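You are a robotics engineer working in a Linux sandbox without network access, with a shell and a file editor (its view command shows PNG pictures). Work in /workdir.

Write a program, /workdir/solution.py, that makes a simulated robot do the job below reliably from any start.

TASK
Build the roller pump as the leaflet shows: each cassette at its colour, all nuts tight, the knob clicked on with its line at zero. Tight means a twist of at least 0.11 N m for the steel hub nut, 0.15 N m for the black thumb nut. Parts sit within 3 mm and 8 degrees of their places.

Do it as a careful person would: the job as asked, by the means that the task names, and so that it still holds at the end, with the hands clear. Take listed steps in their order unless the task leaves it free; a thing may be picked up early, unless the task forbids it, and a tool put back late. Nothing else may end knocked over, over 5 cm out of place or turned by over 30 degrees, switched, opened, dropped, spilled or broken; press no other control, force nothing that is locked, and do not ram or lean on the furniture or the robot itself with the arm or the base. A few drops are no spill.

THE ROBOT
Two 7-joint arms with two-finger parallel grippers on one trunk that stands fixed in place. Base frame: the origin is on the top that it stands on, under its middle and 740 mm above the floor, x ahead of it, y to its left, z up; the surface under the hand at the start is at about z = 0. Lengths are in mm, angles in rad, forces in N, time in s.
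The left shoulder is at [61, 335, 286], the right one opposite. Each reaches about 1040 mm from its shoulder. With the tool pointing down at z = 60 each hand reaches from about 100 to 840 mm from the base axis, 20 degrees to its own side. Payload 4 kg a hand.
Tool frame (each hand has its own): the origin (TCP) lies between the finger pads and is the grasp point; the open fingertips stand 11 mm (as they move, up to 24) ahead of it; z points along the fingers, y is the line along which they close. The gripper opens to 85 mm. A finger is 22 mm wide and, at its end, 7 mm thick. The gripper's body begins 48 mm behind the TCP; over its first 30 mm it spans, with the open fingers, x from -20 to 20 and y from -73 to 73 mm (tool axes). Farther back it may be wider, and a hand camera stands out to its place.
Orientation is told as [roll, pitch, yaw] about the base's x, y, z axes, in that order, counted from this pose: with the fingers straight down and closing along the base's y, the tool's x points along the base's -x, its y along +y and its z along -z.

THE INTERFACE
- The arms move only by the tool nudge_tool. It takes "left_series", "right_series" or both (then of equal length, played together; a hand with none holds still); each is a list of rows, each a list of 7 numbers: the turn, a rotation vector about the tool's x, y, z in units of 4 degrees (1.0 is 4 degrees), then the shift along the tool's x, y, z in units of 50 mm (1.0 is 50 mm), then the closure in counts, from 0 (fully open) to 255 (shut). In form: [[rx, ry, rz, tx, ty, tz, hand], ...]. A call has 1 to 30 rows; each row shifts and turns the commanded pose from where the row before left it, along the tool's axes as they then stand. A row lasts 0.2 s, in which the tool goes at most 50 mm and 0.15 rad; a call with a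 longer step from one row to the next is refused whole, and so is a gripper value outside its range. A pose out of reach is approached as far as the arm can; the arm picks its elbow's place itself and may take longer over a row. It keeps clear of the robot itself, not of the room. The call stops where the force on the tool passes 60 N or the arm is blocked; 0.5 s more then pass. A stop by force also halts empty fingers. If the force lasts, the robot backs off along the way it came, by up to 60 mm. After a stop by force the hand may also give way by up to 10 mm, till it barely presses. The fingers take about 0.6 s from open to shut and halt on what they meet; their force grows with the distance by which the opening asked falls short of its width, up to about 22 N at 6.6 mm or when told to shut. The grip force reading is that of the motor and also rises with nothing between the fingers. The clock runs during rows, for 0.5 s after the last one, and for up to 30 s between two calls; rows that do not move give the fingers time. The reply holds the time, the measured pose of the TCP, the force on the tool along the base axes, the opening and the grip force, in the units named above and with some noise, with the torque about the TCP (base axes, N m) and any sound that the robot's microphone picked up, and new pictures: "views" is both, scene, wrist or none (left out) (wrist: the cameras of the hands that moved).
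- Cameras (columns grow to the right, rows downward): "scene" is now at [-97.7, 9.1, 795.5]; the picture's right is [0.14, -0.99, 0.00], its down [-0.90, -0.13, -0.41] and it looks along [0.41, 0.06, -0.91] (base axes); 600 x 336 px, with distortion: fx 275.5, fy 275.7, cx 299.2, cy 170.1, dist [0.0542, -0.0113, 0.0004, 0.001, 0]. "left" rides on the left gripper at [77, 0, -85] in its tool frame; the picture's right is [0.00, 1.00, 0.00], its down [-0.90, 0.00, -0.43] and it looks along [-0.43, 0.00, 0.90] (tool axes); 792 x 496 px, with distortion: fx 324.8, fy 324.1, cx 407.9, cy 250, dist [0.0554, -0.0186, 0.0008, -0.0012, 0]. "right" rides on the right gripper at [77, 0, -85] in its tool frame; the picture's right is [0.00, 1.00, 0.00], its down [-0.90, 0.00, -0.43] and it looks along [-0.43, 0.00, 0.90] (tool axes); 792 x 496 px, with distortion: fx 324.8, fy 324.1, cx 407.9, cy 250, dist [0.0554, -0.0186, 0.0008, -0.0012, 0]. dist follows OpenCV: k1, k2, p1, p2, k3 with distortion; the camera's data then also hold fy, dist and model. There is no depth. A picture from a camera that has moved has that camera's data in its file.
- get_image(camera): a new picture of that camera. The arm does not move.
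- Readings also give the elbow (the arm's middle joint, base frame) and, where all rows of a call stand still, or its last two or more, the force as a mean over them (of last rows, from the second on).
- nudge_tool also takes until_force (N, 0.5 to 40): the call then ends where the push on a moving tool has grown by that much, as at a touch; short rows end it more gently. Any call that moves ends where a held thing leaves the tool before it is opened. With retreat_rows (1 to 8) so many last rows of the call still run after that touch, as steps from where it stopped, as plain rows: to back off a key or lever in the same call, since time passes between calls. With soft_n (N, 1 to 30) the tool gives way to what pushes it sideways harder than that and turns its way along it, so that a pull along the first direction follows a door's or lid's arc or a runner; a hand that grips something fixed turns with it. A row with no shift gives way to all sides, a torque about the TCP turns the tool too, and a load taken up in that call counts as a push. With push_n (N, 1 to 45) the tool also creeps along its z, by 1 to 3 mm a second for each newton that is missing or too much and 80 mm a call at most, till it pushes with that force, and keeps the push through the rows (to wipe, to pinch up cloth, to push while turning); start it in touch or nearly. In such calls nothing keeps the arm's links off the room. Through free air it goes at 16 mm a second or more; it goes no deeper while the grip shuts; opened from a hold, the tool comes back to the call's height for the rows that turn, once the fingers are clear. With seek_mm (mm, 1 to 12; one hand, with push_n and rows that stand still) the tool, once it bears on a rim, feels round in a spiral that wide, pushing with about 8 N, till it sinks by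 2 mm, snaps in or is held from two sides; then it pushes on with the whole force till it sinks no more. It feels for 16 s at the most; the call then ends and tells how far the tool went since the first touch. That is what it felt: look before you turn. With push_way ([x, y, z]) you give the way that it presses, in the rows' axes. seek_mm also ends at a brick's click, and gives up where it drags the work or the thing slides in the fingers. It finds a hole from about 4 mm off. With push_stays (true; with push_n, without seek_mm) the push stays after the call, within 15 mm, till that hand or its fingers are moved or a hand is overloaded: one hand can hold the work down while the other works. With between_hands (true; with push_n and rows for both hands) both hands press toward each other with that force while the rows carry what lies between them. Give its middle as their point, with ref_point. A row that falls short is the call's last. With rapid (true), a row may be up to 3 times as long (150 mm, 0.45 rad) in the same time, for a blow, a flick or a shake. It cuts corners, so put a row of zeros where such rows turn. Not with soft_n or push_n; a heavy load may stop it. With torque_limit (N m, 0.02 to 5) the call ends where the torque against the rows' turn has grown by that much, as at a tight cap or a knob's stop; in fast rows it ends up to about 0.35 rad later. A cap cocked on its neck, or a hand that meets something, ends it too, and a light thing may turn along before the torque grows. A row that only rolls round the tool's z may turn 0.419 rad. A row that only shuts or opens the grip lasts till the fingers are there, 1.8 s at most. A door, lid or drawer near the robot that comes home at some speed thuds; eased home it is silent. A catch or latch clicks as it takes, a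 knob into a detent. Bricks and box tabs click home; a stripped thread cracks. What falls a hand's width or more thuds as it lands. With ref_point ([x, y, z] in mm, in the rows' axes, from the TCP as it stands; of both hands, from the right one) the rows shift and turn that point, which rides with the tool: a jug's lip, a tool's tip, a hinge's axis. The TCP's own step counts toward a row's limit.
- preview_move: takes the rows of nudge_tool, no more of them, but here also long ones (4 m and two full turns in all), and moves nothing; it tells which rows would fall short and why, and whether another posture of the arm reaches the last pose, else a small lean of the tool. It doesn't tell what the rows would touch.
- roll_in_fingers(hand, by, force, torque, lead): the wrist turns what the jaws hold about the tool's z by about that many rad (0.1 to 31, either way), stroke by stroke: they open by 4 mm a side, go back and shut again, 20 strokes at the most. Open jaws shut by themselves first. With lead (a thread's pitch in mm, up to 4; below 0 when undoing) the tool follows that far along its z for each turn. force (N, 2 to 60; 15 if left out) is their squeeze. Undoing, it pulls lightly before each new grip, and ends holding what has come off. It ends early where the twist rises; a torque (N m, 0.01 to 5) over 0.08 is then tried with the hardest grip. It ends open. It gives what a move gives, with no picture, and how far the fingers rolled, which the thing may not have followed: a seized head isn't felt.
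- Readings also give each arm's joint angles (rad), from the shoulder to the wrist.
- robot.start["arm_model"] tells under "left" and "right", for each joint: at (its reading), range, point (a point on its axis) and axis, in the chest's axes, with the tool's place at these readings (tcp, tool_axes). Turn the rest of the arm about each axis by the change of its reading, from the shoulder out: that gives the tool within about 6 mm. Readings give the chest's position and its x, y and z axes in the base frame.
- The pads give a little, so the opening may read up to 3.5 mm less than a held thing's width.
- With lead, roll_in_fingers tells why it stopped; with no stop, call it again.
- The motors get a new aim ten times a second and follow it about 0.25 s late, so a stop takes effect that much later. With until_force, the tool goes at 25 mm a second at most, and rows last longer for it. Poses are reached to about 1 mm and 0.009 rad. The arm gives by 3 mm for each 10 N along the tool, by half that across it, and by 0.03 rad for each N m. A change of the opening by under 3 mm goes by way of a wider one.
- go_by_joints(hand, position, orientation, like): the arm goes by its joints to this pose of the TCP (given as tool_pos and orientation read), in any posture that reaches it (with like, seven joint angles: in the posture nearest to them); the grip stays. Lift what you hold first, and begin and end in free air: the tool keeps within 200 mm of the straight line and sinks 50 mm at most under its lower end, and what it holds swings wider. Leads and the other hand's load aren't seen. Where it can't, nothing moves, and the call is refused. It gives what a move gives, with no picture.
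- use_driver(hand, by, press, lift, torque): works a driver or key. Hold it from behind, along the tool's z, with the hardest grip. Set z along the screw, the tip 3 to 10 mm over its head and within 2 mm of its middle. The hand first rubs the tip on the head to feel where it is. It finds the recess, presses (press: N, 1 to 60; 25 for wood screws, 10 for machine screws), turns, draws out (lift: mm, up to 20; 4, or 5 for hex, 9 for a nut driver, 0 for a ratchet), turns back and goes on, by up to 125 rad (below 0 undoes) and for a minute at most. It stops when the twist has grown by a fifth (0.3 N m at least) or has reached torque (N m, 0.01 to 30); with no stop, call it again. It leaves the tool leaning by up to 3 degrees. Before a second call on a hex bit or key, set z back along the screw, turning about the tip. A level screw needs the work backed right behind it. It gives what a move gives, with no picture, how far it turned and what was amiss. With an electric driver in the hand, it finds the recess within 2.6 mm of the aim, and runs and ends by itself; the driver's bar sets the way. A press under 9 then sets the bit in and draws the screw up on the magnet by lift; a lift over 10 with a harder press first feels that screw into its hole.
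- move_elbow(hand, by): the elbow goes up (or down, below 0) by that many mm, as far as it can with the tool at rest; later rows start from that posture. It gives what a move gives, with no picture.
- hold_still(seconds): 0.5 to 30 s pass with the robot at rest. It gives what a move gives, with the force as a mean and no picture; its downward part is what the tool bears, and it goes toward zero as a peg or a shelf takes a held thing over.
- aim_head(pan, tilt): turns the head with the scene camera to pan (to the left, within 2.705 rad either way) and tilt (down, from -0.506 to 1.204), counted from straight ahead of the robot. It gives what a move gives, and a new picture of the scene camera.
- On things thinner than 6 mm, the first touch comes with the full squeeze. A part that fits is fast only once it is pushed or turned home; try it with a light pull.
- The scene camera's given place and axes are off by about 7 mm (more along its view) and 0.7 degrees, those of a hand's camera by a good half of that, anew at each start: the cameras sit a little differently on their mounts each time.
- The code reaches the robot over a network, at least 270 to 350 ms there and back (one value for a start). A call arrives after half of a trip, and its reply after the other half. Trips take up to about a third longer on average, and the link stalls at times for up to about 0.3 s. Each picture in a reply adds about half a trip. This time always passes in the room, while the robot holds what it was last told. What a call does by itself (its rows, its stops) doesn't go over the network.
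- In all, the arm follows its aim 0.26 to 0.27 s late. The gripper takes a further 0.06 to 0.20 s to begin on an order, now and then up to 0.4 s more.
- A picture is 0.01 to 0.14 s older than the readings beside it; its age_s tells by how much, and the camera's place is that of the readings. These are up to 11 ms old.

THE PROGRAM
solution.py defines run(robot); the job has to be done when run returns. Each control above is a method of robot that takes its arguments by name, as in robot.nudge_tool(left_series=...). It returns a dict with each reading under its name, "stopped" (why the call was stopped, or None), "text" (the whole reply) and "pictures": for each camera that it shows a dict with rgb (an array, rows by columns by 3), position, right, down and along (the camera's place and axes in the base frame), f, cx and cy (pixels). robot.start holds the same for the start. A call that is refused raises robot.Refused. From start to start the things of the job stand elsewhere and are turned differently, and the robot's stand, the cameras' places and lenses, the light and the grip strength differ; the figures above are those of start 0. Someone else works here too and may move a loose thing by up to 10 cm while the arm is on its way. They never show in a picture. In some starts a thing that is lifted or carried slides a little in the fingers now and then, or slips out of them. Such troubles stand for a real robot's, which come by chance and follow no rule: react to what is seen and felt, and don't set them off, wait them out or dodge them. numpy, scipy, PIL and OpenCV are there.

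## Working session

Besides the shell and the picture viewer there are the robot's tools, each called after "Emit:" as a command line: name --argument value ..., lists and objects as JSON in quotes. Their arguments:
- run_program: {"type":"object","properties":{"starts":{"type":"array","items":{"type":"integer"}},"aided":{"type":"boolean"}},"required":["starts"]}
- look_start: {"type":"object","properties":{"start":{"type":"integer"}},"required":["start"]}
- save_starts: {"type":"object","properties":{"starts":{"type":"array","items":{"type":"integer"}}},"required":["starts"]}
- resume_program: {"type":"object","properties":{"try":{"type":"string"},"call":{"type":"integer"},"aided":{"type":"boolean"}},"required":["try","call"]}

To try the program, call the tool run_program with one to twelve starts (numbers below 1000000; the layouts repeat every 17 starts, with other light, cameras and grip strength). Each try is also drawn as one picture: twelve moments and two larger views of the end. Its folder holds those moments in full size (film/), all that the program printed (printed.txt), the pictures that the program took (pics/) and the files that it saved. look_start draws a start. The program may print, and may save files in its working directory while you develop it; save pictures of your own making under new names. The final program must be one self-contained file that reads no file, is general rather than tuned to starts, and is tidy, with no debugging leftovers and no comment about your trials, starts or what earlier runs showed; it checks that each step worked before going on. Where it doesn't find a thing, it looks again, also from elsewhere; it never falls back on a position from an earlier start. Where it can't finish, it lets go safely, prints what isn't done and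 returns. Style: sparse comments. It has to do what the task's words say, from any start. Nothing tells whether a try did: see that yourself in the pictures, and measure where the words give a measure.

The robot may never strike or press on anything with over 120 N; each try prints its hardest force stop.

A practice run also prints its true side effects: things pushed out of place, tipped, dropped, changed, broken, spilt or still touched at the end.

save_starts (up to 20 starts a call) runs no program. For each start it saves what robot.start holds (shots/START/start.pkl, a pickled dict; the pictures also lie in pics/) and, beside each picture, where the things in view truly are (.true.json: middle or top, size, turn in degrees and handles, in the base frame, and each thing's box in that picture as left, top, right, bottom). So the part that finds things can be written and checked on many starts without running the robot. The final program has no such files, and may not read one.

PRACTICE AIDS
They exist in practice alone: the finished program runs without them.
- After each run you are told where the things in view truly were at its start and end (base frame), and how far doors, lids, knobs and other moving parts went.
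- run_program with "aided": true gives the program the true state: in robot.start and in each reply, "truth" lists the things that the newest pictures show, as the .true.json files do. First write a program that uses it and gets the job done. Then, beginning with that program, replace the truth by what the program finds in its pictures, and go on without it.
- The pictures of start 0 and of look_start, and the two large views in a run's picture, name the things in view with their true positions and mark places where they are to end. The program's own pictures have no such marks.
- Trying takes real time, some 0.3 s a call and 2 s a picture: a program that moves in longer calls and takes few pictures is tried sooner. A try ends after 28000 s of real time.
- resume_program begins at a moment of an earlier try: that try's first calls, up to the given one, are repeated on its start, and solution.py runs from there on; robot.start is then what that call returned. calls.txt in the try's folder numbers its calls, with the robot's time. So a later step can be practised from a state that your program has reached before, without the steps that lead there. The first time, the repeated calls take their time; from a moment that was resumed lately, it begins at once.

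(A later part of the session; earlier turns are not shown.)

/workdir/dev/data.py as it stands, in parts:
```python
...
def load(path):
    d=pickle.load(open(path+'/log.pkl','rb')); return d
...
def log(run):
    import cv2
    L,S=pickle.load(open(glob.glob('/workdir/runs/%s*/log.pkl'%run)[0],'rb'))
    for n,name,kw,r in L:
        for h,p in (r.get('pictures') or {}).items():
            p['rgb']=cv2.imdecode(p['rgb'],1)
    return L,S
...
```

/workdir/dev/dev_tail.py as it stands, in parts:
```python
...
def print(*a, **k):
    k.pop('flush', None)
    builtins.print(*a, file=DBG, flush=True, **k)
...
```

```bash
cd /workdir/runs; ls -d 013*; ls 013_start1; cat 013_start1/printed.txt; sed -n '/CHECKPOINT surveyed/,$p' 013_start1/dbg.txt | cut -c1-230 | head -150
```

```text
013_start1
013_start10
013_start12
013_start13
013_start14
013_start16
013_start2
013_start4
013_start6
013_start7
013_start8
013_start9
calls.txt
dbg.txt
film
film.png
log.pkl
pics
printed.txt
solution.py
['roller 270s', 'hub nut 83s', 'knob 13s', 'plate 74s']
[31 84] CHECKPOINT surveyed
[31 84] pick roller 0 [166.49  64.54   0.  ] left 10.71 14.70 [0. 0.] 186.87
[33 109] sight [ 0.31 -0.26  0.  ] -0.00 0.74 0.88
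[35 111] close [-0.1   0.11  0.  ] -0.00 0.70
[39 117] shut 14.80 [-0.44  0.51  0.26] [-0.12 -0.14 -0.2 ]
[39 117] held [-0.59  0.11 29.49] [ 0.14 -0.01 -0.27] [-0.  -0.2  0. ] 0.79
   <43 move_elbow> left hand out of reach, approached as far as the arm can: row 1
[47 132] DROPPED roller [413.9 182.4 149.4]
[53 151] suspect roller [397.37 -10.84  -0.  ]
[57 163] inspected roller 1 [397.45 -11.03   0.  ] -68.78 0.59 True
[57 163]    truth ([397.0, -11.0, 7.0], 90)
[58 163] pick roller 1 [397.45 -11.03   0.  ] left 3.41 18.00 [-4.34 11.19] 300.51
[60 173] sight [ 0.04 -0.32 -0.  ] -0.74 0.53 0.98
[62 176] close [0.15 0.27 0.  ] 0.88 0.84
[66 181] shut 18.00 [-0.45  0.2   0.4 ] [ 0.31  0.13 -0.08]
[66 181] held [-2.33  0.18 27.96] [-0.29 -0.    0.34] [-0.06 -0.95  0.29] 0.88
   <71 nudge_tool> stopped in row 8 (left hand): the force on the tool changed by as much as was asked; the commanded pose now lies on the row's line, as far along as the tool got
[71 190] set down [400.   125.07   0.  ] [ 0.54 -1.09 -0.14] [ 0.4 -1.1  0.5]
[77 203] inspected roller 1 [400.55 123.91   0.  ] 141.90 0.56 True
[77 203]    truth ([401.0, 124.0, 7.0], 90)
[79 210] pick roller 1 [400.55 123.91   0.  ] right 18.21 14.70 [-11.11 -14.17] 101.87
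[81 216] sight [-0.01  0.22 -0.  ] -1.03 0.48 0.01
[83 219] close [ 0.37 -0.44  0.  ] 0.07 0.82
[88 225] shut 14.90 [-0.07 -0.21  0.39] [ 0.18 -0.13 -0.04]
[88 225] held [-2.72  0.12 30.47] [ 0.03 -0.01  0.01] [-0.05  0.25 -0.15] 0.77
   <94 nudge_tool> stopped in row 6 (right hand): the force on the tool changed by as much as was asked; the commanded pose now lies on the row's line, as far along as the tool got
[94 250] set down [325.   250.07   9.  ] [-1.45 -0.76  3.83] [-1.   0.2  0.7]
No look from there: no free way for the right hand
No look from there: no free way for the right hand
   <102 nudge_tool> right hand out of reach, approached as far as the arm can: row 1 (row 1: the arm would meet the robot's body; short by 14.0 mm and 0.0 rad)
No look from there: no free way for the right hand
   <105 nudge_tool> right hand out of reach, approached as far as the arm can: row 1 (row 1: the arm would meet the robot's body; short by 15.0 mm and 0.0 rad)
No look from there: no free way for the right hand
   <108 nudge_tool> right hand out of reach, approached as far as the arm can: row 1 (row 1: the arm would meet the robot's body; short by 15.0 mm and 0.0 rad)
[108 284]    truth ([316.0, 249.0, 9.0], 0)
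No look from there: no free way for the right hand
   <111 nudge_tool> right hand out of reach, approached as far as the arm can: row 1 (row 1: the arm would meet the robot's body; short by 15.0 mm and 0.0 rad)
No look from there: no free way for the right hand
   <114 nudge_tool> right hand out of reach, approached as far as the arm can: row 1 (row 1: the arm would meet the robot's body; short by 15.0 mm and 0.0 rad)
No look from there: no free way for the right hand
   <117 nudge_tool> right hand out of reach, approached as far as the arm can: row 1 (row 1: the arm would meet the robot's body; short by 16.0 mm and 0.0 rad)
No look from there: no free way for the right hand
   <120 nudge_tool> right hand out of reach, approached as far as the arm can: row 1 (row 1: the arm would meet the robot's body; short by 16.0 mm and 0.0 rad)
No look from there: no free way for the right hand
   <123 nudge_tool> right hand out of reach, approached as far as the arm can: row 1 (row 1: the arm would meet the robot's body; short by 15.0 mm and 0.0 rad)
No look from there: no free way for the right hand
   <126 nudge_tool> right hand out of reach, approached as far as the arm can: row 1 (row 1: the arm would meet the robot's body; short by 15.0 mm and 0.0 rad)
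No look from there: no free way for the right hand
   <129 nudge_tool> right hand out of reach, approached as far as the arm can: row 1 (row 1: the arm would meet the robot's body; short by 15.0 mm and 0.0 rad)
No look from there: no free way for the right hand
   <132 nudge_tool> right hand out of reach, approached as far as the arm can: row 1 (row 1: the arm would meet the robot's body; short by 15.0 mm and 0.0 rad)
No look from there: no free way for the right hand
   <135 nudge_tool> right hand out of reach, approached as far as the arm can: row 1 (row 1: the arm would meet the robot's body; short by 15.0 mm and 0.0 rad)
No look from there: no free way for the right hand
   <138 nudge_tool> right hand out of reach, approached as far as the arm can: row 1 (row 1: the arm would meet the robot's body; short by 15.0 mm and 0.0 rad)
[140 353] suspect roller [352.97  12.14  60.2 ]
   <142 move_elbow> right hand out of reach, approached as far as the arm can: row 1
[145 372] inspected roller 1 [348.49   4.26  60.2 ] -175.68 0.19 False
[145 372]    truth ([339.0, 161.0, 9.0], 0)
[145 372] suspect roller [275.47 -37.08  60.2 ]
[149 383] inspected roller 1 [284.03 -43.36  60.2 ] -48.50 0.09 False
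[149 383]    truth ([339.0, 161.0, 9.0], 0)
[152 392] suspect roller [315.53 248.88  -0.  ]
[156 403]   upright 0.78 0.92
[156 403] inspected roller 0 [315.89 248.65  -0.  ] -0.01 0.61 True
[156 403]    truth ([316.0, 249.0, 9.0], 0)
[156 403] CHECKPOINT mended 1
[156 403] pick hub nut 0 [345.4   73.15  -0.  ] left 14.23 24 [-0. -0.] 228.03
[158 410] sight [-0.14  0.04  0.  ] -0.00 0.50 0.86
[160 413] close [ 0.18 -0.04  0.  ] -0.00 0.73
[164 418] shut 24.50 [0.55 0.56 1.02] [ 0.07  0.11 -0.23]
[164 418] held [ 0.4   0.33 27.9 ] [-0.18 -0.    0.11] [ 0.   -0.59 -0.  ] 0.74
[172 433] DROPPED hub nut [390.2 157.8 151. ]
[174 439] suspect hub nut [384.19 126.79   0.  ]
[178 449] inspected hub nut 3 [384.35 125.89  -0.  ] -0.00 0.48 True
[178 449]    truth ([384.0, 126.0, 7.0], 180)
[179 449] pick hub nut 3 [384.35 125.89  -0.  ] left 10.70 24 [-9.  0.] 65.35
[181 462] sight [-0.4   1.01  0.  ] -0.00 0.54 0.43
[183 465] close [-0.1  -0.13 -0.  ] 0.00 0.44
[188 471] shut 24.40 [ 0.01  0.94 -0.01] [ 0.23 -0.12 -0.27]
[188 471] held [-2.54  0.05 27.51] [-0.81  0.01 -0.35] [ 0.   -5.15  0.  ] 0.58
   <194 nudge_tool> stopped in row 3 (left hand): the force on the tool changed by as much as was asked; the commanded pose now lies on the row's line, as far along as the tool got
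[194 487] set down [475.   200.07  11.82] [0.04 0.33 7.98] [0.4 0.5 0. ]
   <200 move_elbow> left hand out of reach, approached as far as the arm can: row 1
[201 503]   upright 0.15 0.83
[201 503] inspected hub nut 0 [480.46 222.35  -0.  ] 0.00 0.13 False
[201 503]    truth ([476.0, 227.0, 7.0], 0)
[203 508] suspect hub nut [476.14 227.25  -0.  ]
[207 517]   upright 0.62 0.94
[207 517] inspected hub nut 0 [475.77 227.33  -0.  ] -0.00 0.57 True
[207 517]    truth ([476.0, 227.0, 7.0], 0)
[207 517] CHECKPOINT mended 2
[207 517] pick knob 0 [392.47 335.46   0.  ] left 14.69 26 [ 0. -0.] 168.41
[209 523] sight [ 0.37  0.06 -0.  ] 4.60 0.68 0.99
[211 526] close [ 0.53  0.17 -0.  ] 2.46 0.80
[215 532] shut 26.00 [-0.09  0.18  0.45] [ 0.22  0.09 -0.21]
[215 532] held [-0.21 -0.03 28.2 ] [0.21 0.12 0.02] [0.   1.24 0.56] 0.91
   <218 nudge_tool> the left upper arm leant on something, up to 961 N | hardest press of base, trunk or arm so far: 959 N | stops so far: 1 | stopped in row 20 (left hand): the arm was blocked (upper arm on something outside); th
[218 540] trouble in setup the left hand was stopped: stopped in row 20 (left hand): the arm was blocked (upper arm on something outside); the commanded pose is now the measured one
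   <219 nudge_tool> the left upper arm leant on something, up to 1145 N | hardest press of base, trunk or arm so far: 1144 N | stops so far: 2 | stopped in row 1 (left hand): the arm was blocked (upper arm on something outside); t
   <220 nudge_tool> the left upper arm leant on something, up to 877 N | hardest press of base, trunk or arm so far: 1144 N | stops so far: 2
   <221 nudge_tool> hardest press of base, trunk or arm so far: 1144 N | stops so far: 2
   <222 nudge_tool> hardest press of base, trunk or arm so far: 1144 N | stops so far: 2
[222 548] in hand [ 0.13 -0.08  0.25] [0.01 0.83 0.33] 0.77
   <223 nudge_tool> hardest press of base, trunk or arm so far: 1144 N | stops so far: 2
   <224 nudge_tool> hardest press of base, trunk or arm so far: 1144 N | stops so far: 2 | stopped in row 8 (left hand): the force on the tool changed by as much as was asked; the commanded pose now lies on the row's line, as far 
[224 552] set down [425.   300.07   0.  ] [-0.04 -0.2   0.1 ] [-0.5 -0.4 -0.4]
   <225 nudge_tool> hardest press of base, trunk or arm so far: 1144 N | stops so far: 2
   <226 nudge_tool> hardest press of base, trunk or arm so far: 1144 N | stops so far: 2
[226 556] CHECKPOINT mended 3
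[226 556] pick plate 0 [258.92  88.04   0.  ] left 13.31 22 [-0. -0.] 231.34
   <227 nudge_tool> hardest press of base, trunk or arm so far: 1144 N | stops so far: 2
   <228 nudge_tool> hardest press of base, trunk or arm so far: 1144 N | stops so far: 2
[228 560] sight [-0.06 -0.08 -0.  ] -0.13 0.79 0.68
   <229 nudge_tool> hardest press of base, trunk or arm so far: 1144 N | stops so far: 2
   <230 nudge_tool> hardest press of base, trunk or arm so far: 1144 N | stops so far: 2
[230 563] close [-0.01 -0.11 -0.  ] -0.63 0.77
   <231 nudge_tool> hardest press of base, trunk or arm so far: 1144 N | stops so far: 2
   <232 nudge_tool> hardest press of base, trunk or arm so far: 1144 N | stops so far: 2
   <233 nudge_tool> hardest press of base, trunk or arm so far: 1144 N | stops so far: 2
[233 567] shut 21.80 [-0.22 -0.31 -0.29] [-0.35 -0.38  0.92]
[233 567] held [-0.51  0.13 30.49] [-0.03 -0.    0.02] [-0.   -0.14  0.12] 0.79
   <234 nudge_tool> hardest press of base, trunk or arm so far: 1144 N | stops so far: 2
   <236 nudge_tool> hardest press of base, trunk or arm so far: 1144 N | stops so far: 2
   <237 move_elbow> left hand out of reach, approached as far as the arm can: row 1 | hardest press of base, trunk or arm so far: 1144 N | stops so far: 2
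   <238 nudge_tool> hardest press of base, trunk or arm so far: 1144 N | stops so far: 2
   <239 nudge_tool> hardest press of base, trunk or arm so far: 1144 N | stops so far: 2
   <240 nudge_tool> hardest press of base, trunk or arm so far: 1144 N | stops so far: 2
   <241 nudge_tool> hardest press of base, trunk or arm so far: 1144 N | stops so far: 2
[241 581] DROPPED plate [429.3 150.3 150.3]
   <242 nudge_tool> hardest press of base, trunk or arm so far: 1144 N | stops so far: 2
   <243 nudge_tool> hardest press of base, trunk or arm so far: 1144 N | stops so far: 2
[243 587] suspect plate [398.37  66.05  -0.  ]
   <244 nudge_tool> hardest press of base, trunk or arm so far: 1144 N | stops so far: 2
   <245 nudge_tool> hardest press of base, trunk or arm so far: 1144 N | stops so far: 2
   <246 nudge_tool> hardest press of base, trunk or arm so far: 1144 N | stops so far: 2
   <247 nudge_tool> hardest press of base, trunk or arm so far: 1144 N | stops so far: 2
[247 595] inspected plate 1 [398.19  65.57  -0.  ] 61.80 0.78 True
[247 595]    truth ([398.0, 66.0, 7.0], 180)
[248 595] pick plate 1 [398.19  65.57  -0.  ] left 12.60 56 [-31.73  17.01] 105.65
   <249 nudge_tool> hardest press of base, trunk or arm so far: 1144 N | stops so far: 2
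   <250 nudge_tool> hardest press of base, trunk or arm so far: 1144 N | stops so far: 2
[250 605] sight [-0.11  0.54 -0.  ] -0.04 0.77 0.31
   <251 nudge_tool> hardest press of base, trunk or arm so far: 1144 N | stops so far: 2
   <252 nudge_tool> hardest press of base, trunk or arm so far: 1144 N | stops so far: 2
[252 608] close [ 0.12  0.24 -0.  ] 0.32 0.72
   <253 nudge_tool> hardest press of base, trunk or arm so far: 1144 N | stops so far: 2
   <254 nudge_tool> hardest press of base, trunk or arm so far: 1144 N | stops so far: 2
   <255 nudge_tool> hardest press of base, trunk or arm so far: 1144 N | stops so far: 2
   <256 nudge_tool> hardest press of base, trunk or arm so far: 1144 N | stops so far: 2
```

```bash
cd /workdir/dev; cat data.py; cat fk.py; cat mock.py
```

```text
import pickle, glob, sys
def src(*names):
    return ''.join(open('/workdir/dev/'+n).read() for n in names)
def load(path):
    d=pickle.load(open(path+'/log.pkl','rb')); return d
def mont(ims,cols,scale,out='/tmp/a.png'):
    import cv2, numpy as np
    ims=[cv2.resize(np.ascontiguousarray(i),None,fx=scale,fy=scale,interpolation=cv2.INTER_AREA if scale<1 else cv2.INTER_CUBIC) for i in ims]
    while len(ims)%cols: ims.append(np.zeros_like(ims[0]))
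    cv2.imwrite(out,np.clip(np.vstack([np.hstack(ims[i:i+cols]) for i in range(0,len(ims),cols)]),0,255).astype(np.uint8)[:,:,::-1])

def dataset(n,G,calibrated=True):
    """views [(tag,hand,View)], truth, drive pose, start"""
    import pickle
    D=load('/workdir/runs/007_start%d'%n); C=pickle.load(open('/workdir/dev/calcache.pkl','rb'))[n]
    cams={h:G['Camera']() for h in ('left','right')}
    if calibrated:
        for h in cams: cams[h].mount=G['camera_mount'](C[h][0])
    return [(t,h,G['View'](r,h,cams[h])) for t,h,r in D[0]],D[1],G['Pose'].level(*C['left'][1],C['left'][2]),D[2]
STARTS=[1,2,4,6,7,8,9,10,12,13,14,16]
def draw(v,pts,col=(255,0,0),im=None,s=1):
    import cv2,numpy as np
    im=np.ascontiguousarray(v.rgb.astype(np.uint8)) if im is None else im
    for u in v.project(pts): cv2.circle(im,(int(round((u[0]+.5)*s-.5)),int(round((u[1]+.5)*s-.5))),1 if s==1 else 1,col,-1)
    return im

def log(run):
    import cv2
    L,S=pickle.load(open(glob.glob('/workdir/runs/%s*/log.pkl'%run)[0],'rb'))
    for n,name,kw,r in L:
        for h,p in (r.get('pictures') or {}).items():
            p['rgb']=cv2.imdecode(p['rgb'],1)
    return L,S
def pics(L): return {n:(h,r) for n,name,kw,r in L for h in (r.get('pictures') or {})}

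def case_views(c,G):
    import cv2, numpy as np
    out=[]
    for h,r in c['views']:
        e,bi,_=c['snap']['cams'][h=='right']
        cam=G['Camera'](); cam.mount=G['Pose'](*e); cam.biases=list(bi)*8; cam.bias=G['turn'](np.mean(bi,0))
        r={**r,'pictures':{h:{**r['pictures'][h],'rgb':cv2.imdecode(r['pictures'][h]['rgb'],1)}}}
        out.append(G['View'](r,h,cam))
    return out
def crop(v,pt,half_mm,size=192,im=None):
    import cv2, numpy as np
    pt=np.array(pt,float); u=v.project(pt[None])[0]; s=size/(2*half_mm*v.lens[0,0]/v.eye.into(pt)[2])
    M=np.array([[s,0,size/2-s*u[0]],[0,s,size/2-s*u[1]]])
    return cv2.warpAffine(v.rgb if im is None else im,M,(size,size),flags=cv2.INTER_CUBIC),M
import pickle,numpy as np
from scipy.spatial.transform import Rotation as Ro
ST=pickle.load(open('/workdir/shots/0/start.pkl','rb')); AM=ST['arm_model']; CH=np.array(ST['chest position'])
def fk(h,q):
    m=AM[h]; P=np.array(m['point']+[m['tcp']],float); A=np.array(m['axis'],float); A/=np.linalg.norm(A,axis=1,keepdims=True); T=np.array(m['tool_axes'],float).T
    for i in range(7):
        R=Ro.from_rotvec(A[i]*(q[i]-m['at'][i])).as_matrix()
        P[i+1:]=(P[i+1:]-P[i])@R.T+P[i]; A[i+1:]=A[i+1:]@R.T; T=R@T
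    return P+CH,A,T
def jac(P,A): return np.vstack([np.cross(A,P[7]-P[:7]).T/1000,A.T])
def ik(h,q,pos,T,like=None,it=60):
    q=np.array(q,float)
    for _ in range(it):
        P,A,R=fk(h,q); J=jac(P,A); e=np.r_[(pos-P[7])/1000,Ro.from_matrix(T@R.T).as_rotvec()]
        Ji=J.T@np.linalg.inv(J@J.T+1e-5*np.eye(6)); d=Ji@e
        if like is not None: d+=0.5*(np.eye(7)-Ji@J)@(like-q)
        q+=d/max(1,np.abs(d).max()/0.3)
        if np.abs(d).max()<1e-4: break
    return q
"""Kinematic dry run of solution.py with blind fits."""
import sys,pickle,numpy as np,time
from data import *
G={}; exec(open('/workdir/solution.py').read(),G); globals().update({k:v for k,v in G.items() if k in('Pose','turn','FLIP','Rotation','tool_pose','norm','CAM_AXES','wrap','yaw_and_lean')})
from t_plan import layout
i=int(sys.argv[1]); T,S=layout(i); S=dict(S); S['truth']=T
class Robot:
    class Refused(Exception): pass
    start=S
    def __init__(s):
        s.P={h:tool_pose(S,h) for h in('left','right')}; s.w={h:85. for h in s.P}; s.t=0; s.q={h:S[h+'_joint angles'][6] for h in s.P}
    def az(s,h):
        p=s.P[h].backed(310).pos-[60,330*(1 if h=='left' else -1),0]; return np.arctan2(p[1],p[0])
    def reply(s,pics=()):
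        r=dict(stopped=None,text='',t=s.t,truth=T,pictures={})
        for h,P in s.P.items():
            r.update({h+'_tool_pos':P.pos.tolist(),h+'_orientation':Rotation.from_matrix(P.axes@FLIP).as_euler('xyz').tolist(),h+'_width':s.w[h],h+'_force':[0,0,0],h+'_wrist_torque':[0,0,0],h+'_joint angles':[0]*6+[s.q[h]],h+'_elbow':[60,330*(1 if h=='left' else -1),700]})
        for h in pics:
            A=s.P[h].axes@CAM_AXES; r['pictures'][h]={**S['pictures'][h],'right':A[:,0],'down':A[:,1],'along':A[:,2]}
        return r
    def nudge_tool(s,views=None,**kw):
        hs=[]
        for h in s.P:
            rows=kw.get(h+'_series')
            if not rows: continue
            hs.append(h); assert len(rows)<=30
            for r in rows:
                v=np.radians(4)*np.array(r[:3]); d=50*np.array(r[3:6]); assert norm(d)<=50 and (norm(v)<=.15 or not any(r[:2]+r[3:6])),r
                t0=s.az(h)-yaw_and_lean(s.P[h].axes)[0]
                s.P[h]=s.P[h]*Pose(d,turn(v)); s.t+=.2; s.w[h]=85-r[6]/3 if r[6]<255 else Robot.hold
                s.q[h]+=(1 if h=='left' else -1)*wrap(s.az(h)-yaw_and_lean(s.P[h].axes)[0]-t0)
                if abs(s.q[h])>3.3: print('TWIST',h,s.q[h])
        s.t+=.85
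        return s.reply(hs if views else ())
    def preview_move(s,**kw): return dict(text='every row is in reach')
    def roll_in_fingers(s,hand,**kw): s.w[hand]=32; return {**s.reply(),'stopped':'torque asked for'}
    def move_elbow(s,**kw): return s.reply()
    hold=0
G['fit_outline']=lambda V,o,p,start,sp,re,first=None:(np.array(start,float),1.0)
G['locate']=lambda V,k,g,sc,r:(g,1.0,1.0)
tb=G['Bench']([G['Arm'](Robot,'left'),G['Arm'](Robot,'right')]); G['fill_from_truth'](tb,T)
G['find_drive']=lambda V:tb.drive
G['find_leaflet']=lambda c:tb.leaflet
G['search']=lambda c,k,n:[p.pose for p in tb.loose if p.kind is k]
class C:
    def __init__(s,*a): pass
G['Chart']=C
pick=G['Job'].pick
def p2(self,g): Robot.hold=g.width; return pick(self,g)
G['Job'].pick=p2
feel=G['Arm'].feel
G['Arm'].feel=lambda s,g,f,step=4:feel(s,g.raised(6*(f==3)),f,step)
G['Job'].click_on=lambda *a:None
G['Job'].push_home=lambda s,a,g:(a.move(g),True)[1]
G['Job'].start_thread=lambda s,a,seat,g:(a.move(g.raised(6)),True)[1]
import os; os.chdir('/tmp'); t0=time.time(); G['LOG']=type('L',(list,),{'append':lambda s,x:None})(); G['pickle']=type('P',(),{'dump':staticmethod(lambda *a:None)}); G['run'](Robot()); print('cpu',time.time()-t0)
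```

```bash
cd /workdir/dev; cat > a1.py <<'E'
import sys,numpy as np
from data import *
np.set_printoptions(precision=2,suppress=True,linewidth=220)
L,S=pickle.load(open('/workdir/runs/%s/log.pkl'%sys.argv[1],'rb'))
a,b,h=int(sys.argv[2]),int(sys.argv[3]),sys.argv[4]
for n,name,kw,r in L:
    if a<=n<=b and h+'_tool_pos' in r:
        print(n,name[:5],[k[:5] for k in kw],len(kw.get(h+'_series',[])),'t%.0f'%r['t'],np.array(r[h+'_tool_pos']).round(0),np.array(r[h+'_orientation']),np.array(r[h+'_joint angles']),np.array(r[h+'_elbow']).round(0))
print('drive',S[0][1]['drive'][0])
E
python a1.py 013_start1 200 226 left; grep -n "leant" ../runs/013*/dbg.txt | cut -c1-200; grep -c "meet the robot" ../runs/013*/dbg.txt; grep -c "out of reach" ../runs/013*/dbg.txt
```

```text
200 move_ ['hand', 'by'] 0 t502 [476. 208. 109.] [ 0.   0.  -2.1] [ 0.53  0.55  0.35  1.86 -0.25  0.77 -1.09] [255. 226. 642.]
201 nudge ['left_', 'views'] 1 t503 [475. 208. 109.] [ 0.   0.  -2.1] [ 0.53  0.55  0.35  1.86 -0.25  0.77 -1.09] [255. 222. 645.]
202 nudge ['left_'] 10 t507 [495. 202. 250.] [-0.    0.    2.86] [ 0.32  0.39  0.04  1.56 -0.02  1.19  0.01] [213. 287. 676.]
203 nudge ['left_', 'views'] 1 t508 [494. 201. 250.] [-0.    0.    2.86] [ 0.32  0.39  0.05  1.56 -0.02  1.19  0.01] [216. 285. 677.]
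204 nudge ['left_'] 4 t511 [476. 230. 109.] [-0.   -0.01  3.14] [ 0.3   0.54  0.1   1.85 -0.07  0.76 -0.17] [266. 272. 646.]
205 nudge ['left_', 'views'] 1 t512 [476. 229. 109.] [-0.   -0.01  3.14] [ 0.3   0.53  0.1   1.85 -0.07  0.76 -0.17] [268. 271. 647.]
206 nudge ['left_'] 12 t516 [474. 226. 110.] [0.   0.   1.57] [ 0.01  0.56 -0.34  1.85  0.26  0.77  1.09] [284. 334. 643.]
207 nudge ['left_', 'views'] 1 t517 [475. 226. 110.] [0.   0.   1.57] [ 0.01  0.56 -0.34  1.85  0.26  0.77  1.09] [284. 334. 643.]
208 nudge ['left_'] 14 t522 [394. 335. 133.] [ 0.01  0.   -2.92] [ 0.07  0.32  0.12  2.13 -0.07  0.69 -0.12] [191. 327. 686.]
209 nudge ['left_', 'views'] 1 t523 [394. 335. 133.] [ 0.    0.   -2.93] [ 0.07  0.32  0.12  2.13 -0.07  0.69 -0.12] [195. 326. 685.]
210 nudge ['left_'] 2 t525 [394. 336.  52.] [ 0.   -0.   -2.84] [ 0.06  0.52  0.1   2.21 -0.13  0.41 -0.14] [272. 323. 652.]
211 nudge ['left_', 'views'] 1 t526 [394. 336.  52.] [ 0.   -0.   -2.84] [ 0.06  0.52  0.1   2.22 -0.13  0.41 -0.14] [268. 324. 648.]
212 nudge ['left_', 'until'] 5 t528 [392. 336.  26.] [-0.01  0.   -2.8 ] [ 0.06  0.59  0.1   2.24 -0.16  0.31 -0.17] [297. 321. 634.]
213 nudge ['left_'] 1 t529 [393. 336.  28.] [ 0.   0.  -2.8] [ 0.05  0.59  0.09  2.23 -0.16  0.33 -0.16] [295. 326. 634.]
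214 nudge ['left_'] 1 t530 [393. 336.  28.] [ 0.   0.  -2.8] [ 0.04  0.59  0.09  2.23 -0.16  0.33 -0.16] [295. 326. 634.]
215 nudge ['left_', 'views'] 1 t532 [393. 336.  28.] [ 0.   0.  -2.8] [ 0.04  0.59  0.09  2.23 -0.16  0.33 -0.16] [295. 326. 634.]
216 nudge ['left_'] 5 t534 [393. 336. 134.] [ 0.   0.  -2.8] [ 0.11  0.32  0.17  2.13 -0.08  0.69 -0.23] [193. 320. 684.]
218 nudge ['left_'] 23 t540 [417. 326. 196.] [0.08 1.12 2.44] [-1.67  1.04 -1.24  2.47 -1.13  0.18  2.6 ] [ 13. 684. 504.]
219 nudge ['left_'] 2 t542 [417. 326. 199.] [0.13 1.14 2.5 ] [-1.67  1.03 -1.22  2.48 -1.2   0.22  2.67] [ 15. 685. 507.]
220 nudge ['left_'] 9 t546 [425. 301. 119.] [-0.    0.01  2.66] [ 0.25  0.41  0.22  2.06 -0.13  0.68  0.54] [223. 296. 672.]
221 nudge ['left_'] 2 t547 [426. 300.  51.] [0.01 0.   2.67] [ 0.19  0.56  0.15  2.11 -0.2   0.48  0.59] [281. 295. 639.]
222 nudge ['left_', 'views'] 1 t548 [425. 300.  51.] [0.01 0.   2.67] [ 0.19  0.56  0.15  2.11 -0.2   0.48  0.59] [280. 292. 641.]
223 nudge ['left_'] 1 t550 [425. 299.  37.] [ 0.   -0.    2.67] [ 0.19  0.6   0.15  2.12 -0.2   0.43  0.59] [292. 288. 633.]
224 nudge ['left_', 'until'] 8 t552 [425. 300.  28.] [-0.01  0.01  2.67] [ 0.18  0.62  0.14  2.13 -0.21  0.39  0.59] [299. 289. 629.]
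225 nudge ['left_'] 1 t554 [426. 299.  28.] [-0.01  0.01  2.67] [ 0.19  0.62  0.14  2.13 -0.21  0.4   0.59] [300. 293. 626.]
226 nudge ['left_'] 5 t556 [426. 300. 136.] [-0.01  0.01  2.67] [ 0.25  0.37  0.21  2.04 -0.11  0.73  0.51] [209. 298. 677.]
drive [289.94 -49.93  60.2 ]
../runs/013_start1/dbg.txt:106:   <218 nudge_tool> the left upper arm leant on something, up to 961 N | hardest press of base, trunk or arm so far: 959 N | stops so far: 1 | stopped in row 20 (left ha
../runs/013_start1/dbg.txt:108:   <219 nudge_tool> the left upper arm leant on something, up to 1145 N | hardest press of base, trunk or arm so far: 1144 N | stops so far: 2 | stopped in row 1 (left h
../runs/013_start1/dbg.txt:109:   <220 nudge_tool> the left upper arm leant on something, up to 877 N | hardest press of base, trunk or arm so far: 1144 N | stops so far: 2
../runs/013_start12/dbg.txt:14:   <44 nudge_tool> the left upper arm leant on something, up to 66 N | hardest press of base, trunk or arm so far: 60 N | stops so far: 1 | stopped in row 15 (left hand)
../runs/013_start12/dbg.txt:16:   <45 nudge_tool> the left upper arm leant on something, up to 9 N | hardest press of base, trunk or arm so far: 60 N | stops so far: 1
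../runs/013_start12/dbg.txt:76:   <87 nudge_tool> the left upper arm leant on something, up to 95 N | hardest press of base, trunk or arm so far: 75 N | stops so far: 2 | stopped in row 12 (left hand)
../runs/013_start12/dbg.txt:78:   <88 nudge_tool> the left upper arm leant on something, up to 44 N | hardest press of base, trunk or arm so far: 75 N | stops so far: 2
../runs/013_start12/dbg.txt:79:   <89 nudge_tool> the left upper arm leant on something, up to 5 N | hardest press of base, trunk or arm so far: 75 N | stops so far: 2
../runs/013_start12/dbg.txt:104:   <107 nudge_tool> the left upper arm leant on something, up to 80 N | hardest press of base, trunk or arm so far: 75 N | stops so far: 3 | stopped in row 14 (left han
../runs/013_start12/dbg.txt:164:   <151 nudge_tool> the left upper arm leant on something, up to 58 N | hardest press of base, trunk or arm so far: 75 N | stops so far: 4 | stopped in row 20 (left han
../runs/013_start12/dbg.txt:183:   <165 nudge_tool> the left upper arm leant on something, up to 92 N | hardest press of base, trunk or arm so far: 75 N | stops so far: 5 | stopped in row 20 (left han
../runs/013_start12/dbg.txt:190:   <170 nudge_tool> the left upper arm leant on something, up to 89 N | hardest press of base, trunk or arm so far: 75 N | stops so far: 6 | stopped in row 3 (left hand
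../runs/013_start12/dbg.txt:197:   <175 nudge_tool> the left upper arm leant on something, up to 72 N | hardest press of base, trunk or arm so far: 75 N | stops so far: 7 | stopped in row 3 (left hand
../runs/013_start12/dbg.txt:204:   <180 nudge_tool> the left upper arm leant on something, up to 42 N | hardest press of base, trunk or arm so far: 75 N | stops so far: 8 | stopped in row 3 (left hand
../runs/013_start12/dbg.txt:211:   <185 nudge_tool> the left upper arm leant on something, up to 68 N | hardest press of base, trunk or arm so far: 75 N | stops so far: 9 | stopped in row 3 (left hand
../runs/013_start12/dbg.txt:216:   <188 nudge_tool> the left forearm leant on something, up to 44 N | hardest press of base, trunk or arm so far: 75 N | stops so far: 10 | stopped in row 5 (left hand)
../runs/013_start12/dbg.txt:218:   <190 nudge_tool> the left upper arm leant on something, up to 26 N | hardest press of base, trunk or arm so far: 75 N | stops so far: 11 | stopped in row 3 (left han
../runs/013_start12/dbg.txt:221:   <191 nudge_tool> the left upper arm leant on something, up to 20 N | hardest press of base, trunk or arm so far: 75 N | stops so far: 11
../runs/013_start12/dbg.txt:222:   <192 nudge_tool> the left upper arm leant on something, up to 8 N | hardest press of base, trunk or arm so far: 75 N | stops so far: 11
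../runs/013_start12/dbg.txt:223:   <193 nudge_tool> the left forearm leant on something, up to 16 N | hardest press of base, trunk or arm so far: 75 N | stops so far: 12, the hardest at 60 N | stopped
../runs/013_start12/dbg.txt:225:   <195 nudge_tool> the left upper arm leant on something, up to 57 N | hardest press of base, trunk or arm so far: 75 N | stops so far: 13, the hardest at 60 N | stopp
../runs/013_start12/dbg.txt:230:   <198 nudge_tool> the left forearm leant on something, up to 40 N | hardest press of base, trunk or arm so far: 75 N | stops so far: 14, the hardest at 60 N | stopped
../runs/013_start12/dbg.txt:232:   <199 nudge_tool> the left forearm leant on something, up to 6 N | hardest press of base, trunk or arm so far: 75 N | stops so far: 14, the hardest at 60 N
../runs/013_start13/dbg.txt:36:   <96 nudge_tool> the right wrist leant on something, up to 25 N | stops so far: 1 | stopped in row 5 (right hand): the arm was blocked (hand on something outside); the
../runs/013_start13/dbg.txt:39:   <97 nudge_tool> the right wrist leant on something, up to 6 N | stops so far: 1
../runs/013_start13/dbg.txt:40:   <98 nudge_tool> the right wrist leant on something, up to 6 N | stops so far: 1
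../runs/013_start13/dbg.txt:41:   <99 nudge_tool> the right wrist leant on something, up to 49 N | hardest press of base, trunk or arm so far: 48 N | stops so far: 2 | stopped in row 2 (right hand): t
../runs/013_start13/dbg.txt:43:   <101 nudge_tool> the right wrist leant on something, up to 64 N | hardest press of base, trunk or arm so far: 64 N | stops so far: 3 | stopped in row 1 (right hand): 
../runs/013_start13/dbg.txt:46:   <102 nudge_tool> the right wrist leant on something, up to 4 N | hardest press of base, trunk or arm so far: 64 N | stops so far: 3
../runs/013_start13/dbg.txt:48:   <104 nudge_tool> the right wrist leant on something, up to 53 N | hardest press of base, trunk or arm so far: 64 N | stops so far: 4 | stopped in row 2 (right hand): 
../runs/013_start13/dbg.txt:50:   <106 nudge_tool> the right wrist leant on something, up to 61 N | hardest press of base, trunk or arm so far: 64 N | stops so far: 5 | stopped in row 1 (right hand): 
../runs/013_start13/dbg.txt:53:   <107 nudge_tool> the right wrist leant on something, up to 8 N | hardest press of base, trunk or arm so far: 64 N | stops so far: 5
../runs/013_start13/dbg.txt:54:   <108 nudge_tool> the right wrist leant on something, up to 7 N | hardest press of base, trunk or arm so far: 64 N | stops so far: 5
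../runs/013_start13/dbg.txt:55:   <109 nudge_tool> the right wrist leant on something, up to 54 N | hardest press of base, trunk or arm so far: 64 N | stops so far: 6 | stopped in row 2 (right hand): 
../runs/013_start13/dbg.txt:57:   <111 nudge_tool> the right wrist leant on something, up to 65 N | hardest press of base, trunk or arm so far: 64 N | stops so far: 7 | stopped in row 1 (right hand): 
../runs/013_start13/dbg.txt:60:   <112 nudge_tool> the right wrist leant on something, up to 9 N | hardest press of base, trunk or arm so far: 64 N | stops so far: 7
../runs/013_start13/dbg.txt:61:   <113 nudge_tool> the right wrist leant on something, up to 7 N | hardest press of base, trunk or arm so far: 64 N | stops so far: 7
../runs/013_start13/dbg.txt:62:   <114 nudge_tool> the right wrist leant on something, up to 74 N | hardest press of base, trunk or arm so far: 69 N | stops so far: 8 | stopped in row 2 (right hand): 
../runs/013_start13/dbg.txt:64:   <116 nudge_tool> the right wrist leant on something, up to 42 N | hardest press of base, trunk or arm so far: 69 N | stops so far: 9 | stopped in row 1 (right hand): 
../runs/013_start13/dbg.txt:69:   <119 nudge_tool> the right wrist leant on something, up to 55 N | hardest press of base, trunk or arm so far: 69 N | stops so far: 10 | stopped in row 2 (right hand):
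../runs/013_start13/dbg.txt:71:   <121 nudge_tool> the right wrist leant on something, up to 67 N | hardest press of base, trunk or arm so far: 69 N | stops so far: 11 | stopped in row 1 (right hand):
../runs/013_start13/dbg.txt:74:   <122 nudge_tool> the right wrist leant on something, up to 6 N | hardest press of base, trunk or arm so far: 69 N | stops so far: 11
../runs/013_start13/dbg.txt:75:   <123 nudge_tool> the right wrist leant on something, up to 6 N | hardest press of base, trunk or arm so far: 69 N | stops so far: 11
../runs/013_start13/dbg.txt:76:   <124 nudge_tool> the right wrist leant on something, up to 58 N | hardest press of base, trunk or arm so far: 69 N | stops so far: 12 | stopped in row 2 (right hand):
../runs/013_start13/dbg.txt:78:   <126 nudge_tool> the right wrist leant on something, up to 68 N | hardest press of base, trunk or arm so far: 69 N | stops so far: 13 | stopped in row 1 (right hand):
../runs/013_start13/dbg.txt:81:   <127 nudge_tool> the right wrist leant on something, up to 4 N | hardest press of base, trunk or arm so far: 69 N | stops so far: 13
../runs/013_start13/dbg.txt:82:   <128 nudge_tool> the right wrist leant on something, up to 4 N | hardest press of base, trunk or arm so far: 69 N | stops so far: 13
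../runs/013_start13/dbg.txt:83:   <129 nudge_tool> the right wrist leant on something, up to 48 N | hardest press of base, trunk or arm so far: 69 N | stops so far: 14 | stopped in row 2 (right hand):
../runs/013_start13/dbg.txt:85:   <130 nudge_tool> the right wrist leant on something, up to 14 N | hardest press of base, trunk or arm so far: 69 N | stops so far: 14
../runs/013_start14/dbg.txt:65:   <139 nudge_tool> the left upper arm leant on something, up to 77 N | hardest press of base, trunk or arm so far: 56 N | stops so far: 1 | stopped in row 20 (left hand
../runs/013_start16/dbg.txt:44:   <98 nudge_tool> the left upper arm leant on something, up to 72 N | hardest press of base, trunk or arm so far: 58 N | stops so far: 1 | stopped in row 9 (left hand):
../runs/013_start16/dbg.txt:245:   <248 nudge_tool> the left upper arm leant on something, up to 29 N | hardest press of base, trunk or arm so far: 58 N | stops so far: 2 | stopped in row 22 (left han
../runs/013_start16/dbg.txt:276:   <270 nudge_tool> the left upper arm leant on something, up to 49 N | hardest press of base, trunk or arm so far: 58 N | stops so far: 3 | stopped in row 18 (left han
../runs/013_start16/dbg.txt:308:   <293 nudge_tool> the left upper arm leant on something, up to 66 N | hardest press of base, trunk or arm so far: 63 N | stops so far: 4 | stopped in row 21 (left han
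../runs/013_start16/dbg.txt:311:   <294 nudge_tool> the left upper arm leant on something, up to 16 N | hardest press of base, trunk or arm so far: 63 N | stops so far: 4
../runs/013_start16/dbg.txt:312:   <295 nudge_tool> the left upper arm leant on something, up to 26 N | hardest press of base, trunk or arm so far: 63 N | stops so far: 5 | stopped in row 3 (left hand
../runs/013_start16/dbg.txt:313:   <296 nudge_tool> the left upper arm leant on something, up to 5 N | hardest press of base, trunk or arm so far: 63 N | stops so far: 5
../runs/013_start16/dbg.txt:340:   <316 nudge_tool> the left upper arm leant on something, up to 29 N | hardest press of base, trunk or arm so far: 63 N | stops so far: 6 | stopped in row 16 (left han
../runs/013_start16/dbg.txt:371:   <338 nudge_tool> the left upper arm leant on something, up to 71 N | hardest press of base, trunk or arm so far: 71 N | stops so far: 7 | stopped in row 20 (left han
../runs/013_start2/dbg.txt:14:   <44 nudge_tool> the left upper arm leant on something, up to 25 N | stops so far: 1 | stopped in row 14 (left hand): the arm was blocked (upper arm on something outsid
../runs/013_start8/dbg.txt:80:   <170 nudge_tool> the left upper arm leant on something, up to 214 N | hardest press of base, trunk or arm so far: 213 N | stops so far: 1 | stopped in row 15 (left han
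../runs/013_start8/dbg.txt:112:   <193 nudge_tool> the left upper arm leant on something, up to 169 N | hardest press of base, trunk or arm so far: 213 N | stops so far: 2 | stopped in row 16 (left ha
../runs/013_start8/dbg.txt:145:   <217 nudge_tool> the left upper arm leant on something, up to 162 N | hardest press of base, trunk or arm so far: 213 N | stops so far: 3 | stopped in row 16 (left ha
../runs/013_start1/dbg.txt:13
../runs/013_start10/dbg.txt:0
../runs/013_start12/dbg.txt:0
../runs/013_start13/dbg.txt:0
../runs/013_start14/dbg.txt:0
../runs/013_start16/dbg.txt:0
../runs/013_start2/dbg.txt:0
../runs/013_start4/dbg.txt:0
../runs/013_start6/dbg.txt:0
../runs/013_start7/dbg.txt:0
../runs/013_start8/dbg.txt:0
../runs/013_start9/dbg.txt:0
../runs/013_start1/dbg.txt:20
../runs/013_start10/dbg.txt:12
../runs/013_start12/dbg.txt:1
../runs/013_start13/dbg.txt:0
../runs/013_start14/dbg.txt:6
../runs/013_start16/dbg.txt:12
../runs/013_start2/dbg.txt:8
../runs/013_start4/dbg.txt:1
../runs/013_start6/dbg.txt:4
../runs/013_start7/dbg.txt:2
../runs/013_start8/dbg.txt:6
../runs/013_start9/dbg.txt:10
```

```bash
cd /workdir/dev; grep -h "preview" ../runs/013*/dbg.txt | cut -c1-420 | sed 's/<[0-9]* /</' | sed 's/[0-9]\+/N/g' | sort | uniq -c | sort -rn | head -12; python - <<'E'
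import pickle,numpy as np
L,S=pickle.load(open('/workdir/runs/013_start1/log.pkl','rb'))
for n,name,kw,r in L:
    if name=='preview_move': print(r.keys()); print({k:v for k,v in r.items() if k!='truth'}); break
ST=pickle.load(open('/workdir/shots/0/start.pkl','rb'))
print(ST['arm_model']['left'])
print(ST['text'][:1500])
E
```

```text
      3    <preview_move> right hand would fall short: row N, N, N, N, N, N, N, N, N, N (row N: joint N at its end (N is at the shoulder); short by N.N mm and N.N rad; another posture of the arm reaches the last pose)
      3    <preview_move> left hand would fall short: row N, N, N, N, N, N, N (row N: joint N at its end (N is at the shoulder); short by N.N mm and N.N rad; another posture of the arm reaches the last pose)
      3    <preview_move> left hand would fall short: row N, N, N, N, N, N (row N: joint N at its end (N is at the shoulder); short by N.N mm and N.N rad; another posture of the arm reaches the last pose)
      2    <preview_move> right hand would fall short: row N, N, N, N, N, N (row N: joint N at its end (N is at the shoulder); short by N.N mm and N.N rad; another posture of the arm reaches the last pose)
      2    <preview_move> left hand would fall short: row N, N, N, N, N (row N: joint N at its end (N is at the shoulder); short by N.N mm and N.N rad; another posture of the arm reaches the last pose)
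      1    <preview_move> right hand would fall short: row N, N, N, N, N, N, N, N, N, N, N, N, N, N (row N: joint N at its end (N is at the shoulder); short by N.N mm and N.N rad; another posture of the arm reaches the last pose)
      1    <preview_move> right hand would fall short: row N, N, N, N, N, N, N, N (row N: joint N at its end (N is at the shoulder); short by N.N mm and N.N rad; no clear posture reaches the last pose from here; it does with the tool turned by [-N.N, N.N, -N.N] rad about the base axes)
      1    <preview_move> right hand would fall short: row N, N, N, N, N, N, N, N (row N: joint N at its end (N is at the shoulder); short by N.N mm and N.N rad; another posture of the arm reaches the last pose)
      1    <preview_move> right hand would fall short: row N, N (row N: joint N at its end (N is at the shoulder); short by N.N mm and N.N rad; another posture of the arm reaches the last pose)
      1    <preview_move> left hand would fall short: row N, N, N (row N: joint N, N at its end (N is at the shoulder); short by N.N mm and N.N rad; another posture of the arm reaches the last pose)
      1    <preview_move> left hand would fall short: row N (row N: joint N at its end (N is at the shoulder); short by N.N mm and N.N rad; another posture of the arm reaches the last pose)
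dict_keys(['stopped', 'every row is in reach', 'truth', 'pictures'])
{'stopped': None, 'every row is in reach': '', 'pictures': {}}
{'at': [0.2789, 0.21642, 0.77789, 1.49889, -0.15184, 1.48807, -2.64173], 'range': [[-3.05433, 3.05433], [-2.19911, 2.19911], [-3.05433, 3.05433], [0.03491, 2.53073], [-3.05433, 3.05433], [-2.04204, 2.04204], [-3.05433, 3.05433]], 'point': [[60.0, 330.0, -128.3], [61.5, 335.2, 0.0], [106.7, 328.9, 205.5], [153.1, 310.8, 410.0], [338.3, 404.8, 391.9], [431.1, 455.3, 383.1], [431.2, 455.1, 215.7]], 'axis': [[0.0, 0.0, -1.0], [0.2753, 0.9614, 0.0], [0.2065, -0.0591, 0.9767], [-0.4628, 0.8735, 0.1507], [0.8747, 0.4777, -0.0825], [-0.4793, 0.8776, -0.0001], [0.0002, 0.0, -1.0]], 'slides': [False, False, False, False, False, False, False], 'tcp': [431.2, 455.1, 73.6], 'tool_axes': [[-1.0, 0.0, -0.0002], [0.0, 1.0, 0.0], [0.0002, 0.0, -1.0]]}
t: 0.0
left_tool_pos: [431.3, 455.1, 359.2]
left_orientation: [0.0, 0.0, 0.0]
left_force: [0.2, 0.6, 0.1]
left_wrist_torque: [0.0, 0.01, 0.0]
left_width: 85.1
left_grasp_force: 0.0
left_joint angles: [0.279, 0.216, 0.778, 1.499, -0.152, 1.489, -2.642]
left_elbow: [152.4, 307.9, 695.8]
right_tool_pos: [374.9, 30.8, 368.7]
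right_orientation: [0.0, 0.0, 0.0]
right_force: [0.5, 1.3, -0.6]
right_wrist_torque: [-0.01, 0.01, -0.01]
right_width: 85.3
right_grasp_force: 0.0
right_joint angles: [0.894, 0.4, 0.073, 1.154, -0.028, 1.588, 2.314]
right_elbow: [164.9, -204.5, 673.5]
chest position: [0.1, -0.1, 285.9]
chest axes: [[1.0, 0.0, 0.0], [0.0, 1.0, 0.0], [0.0, 0.0, 1.0]]
head pan, tilt: [0.145, 1.148]
```

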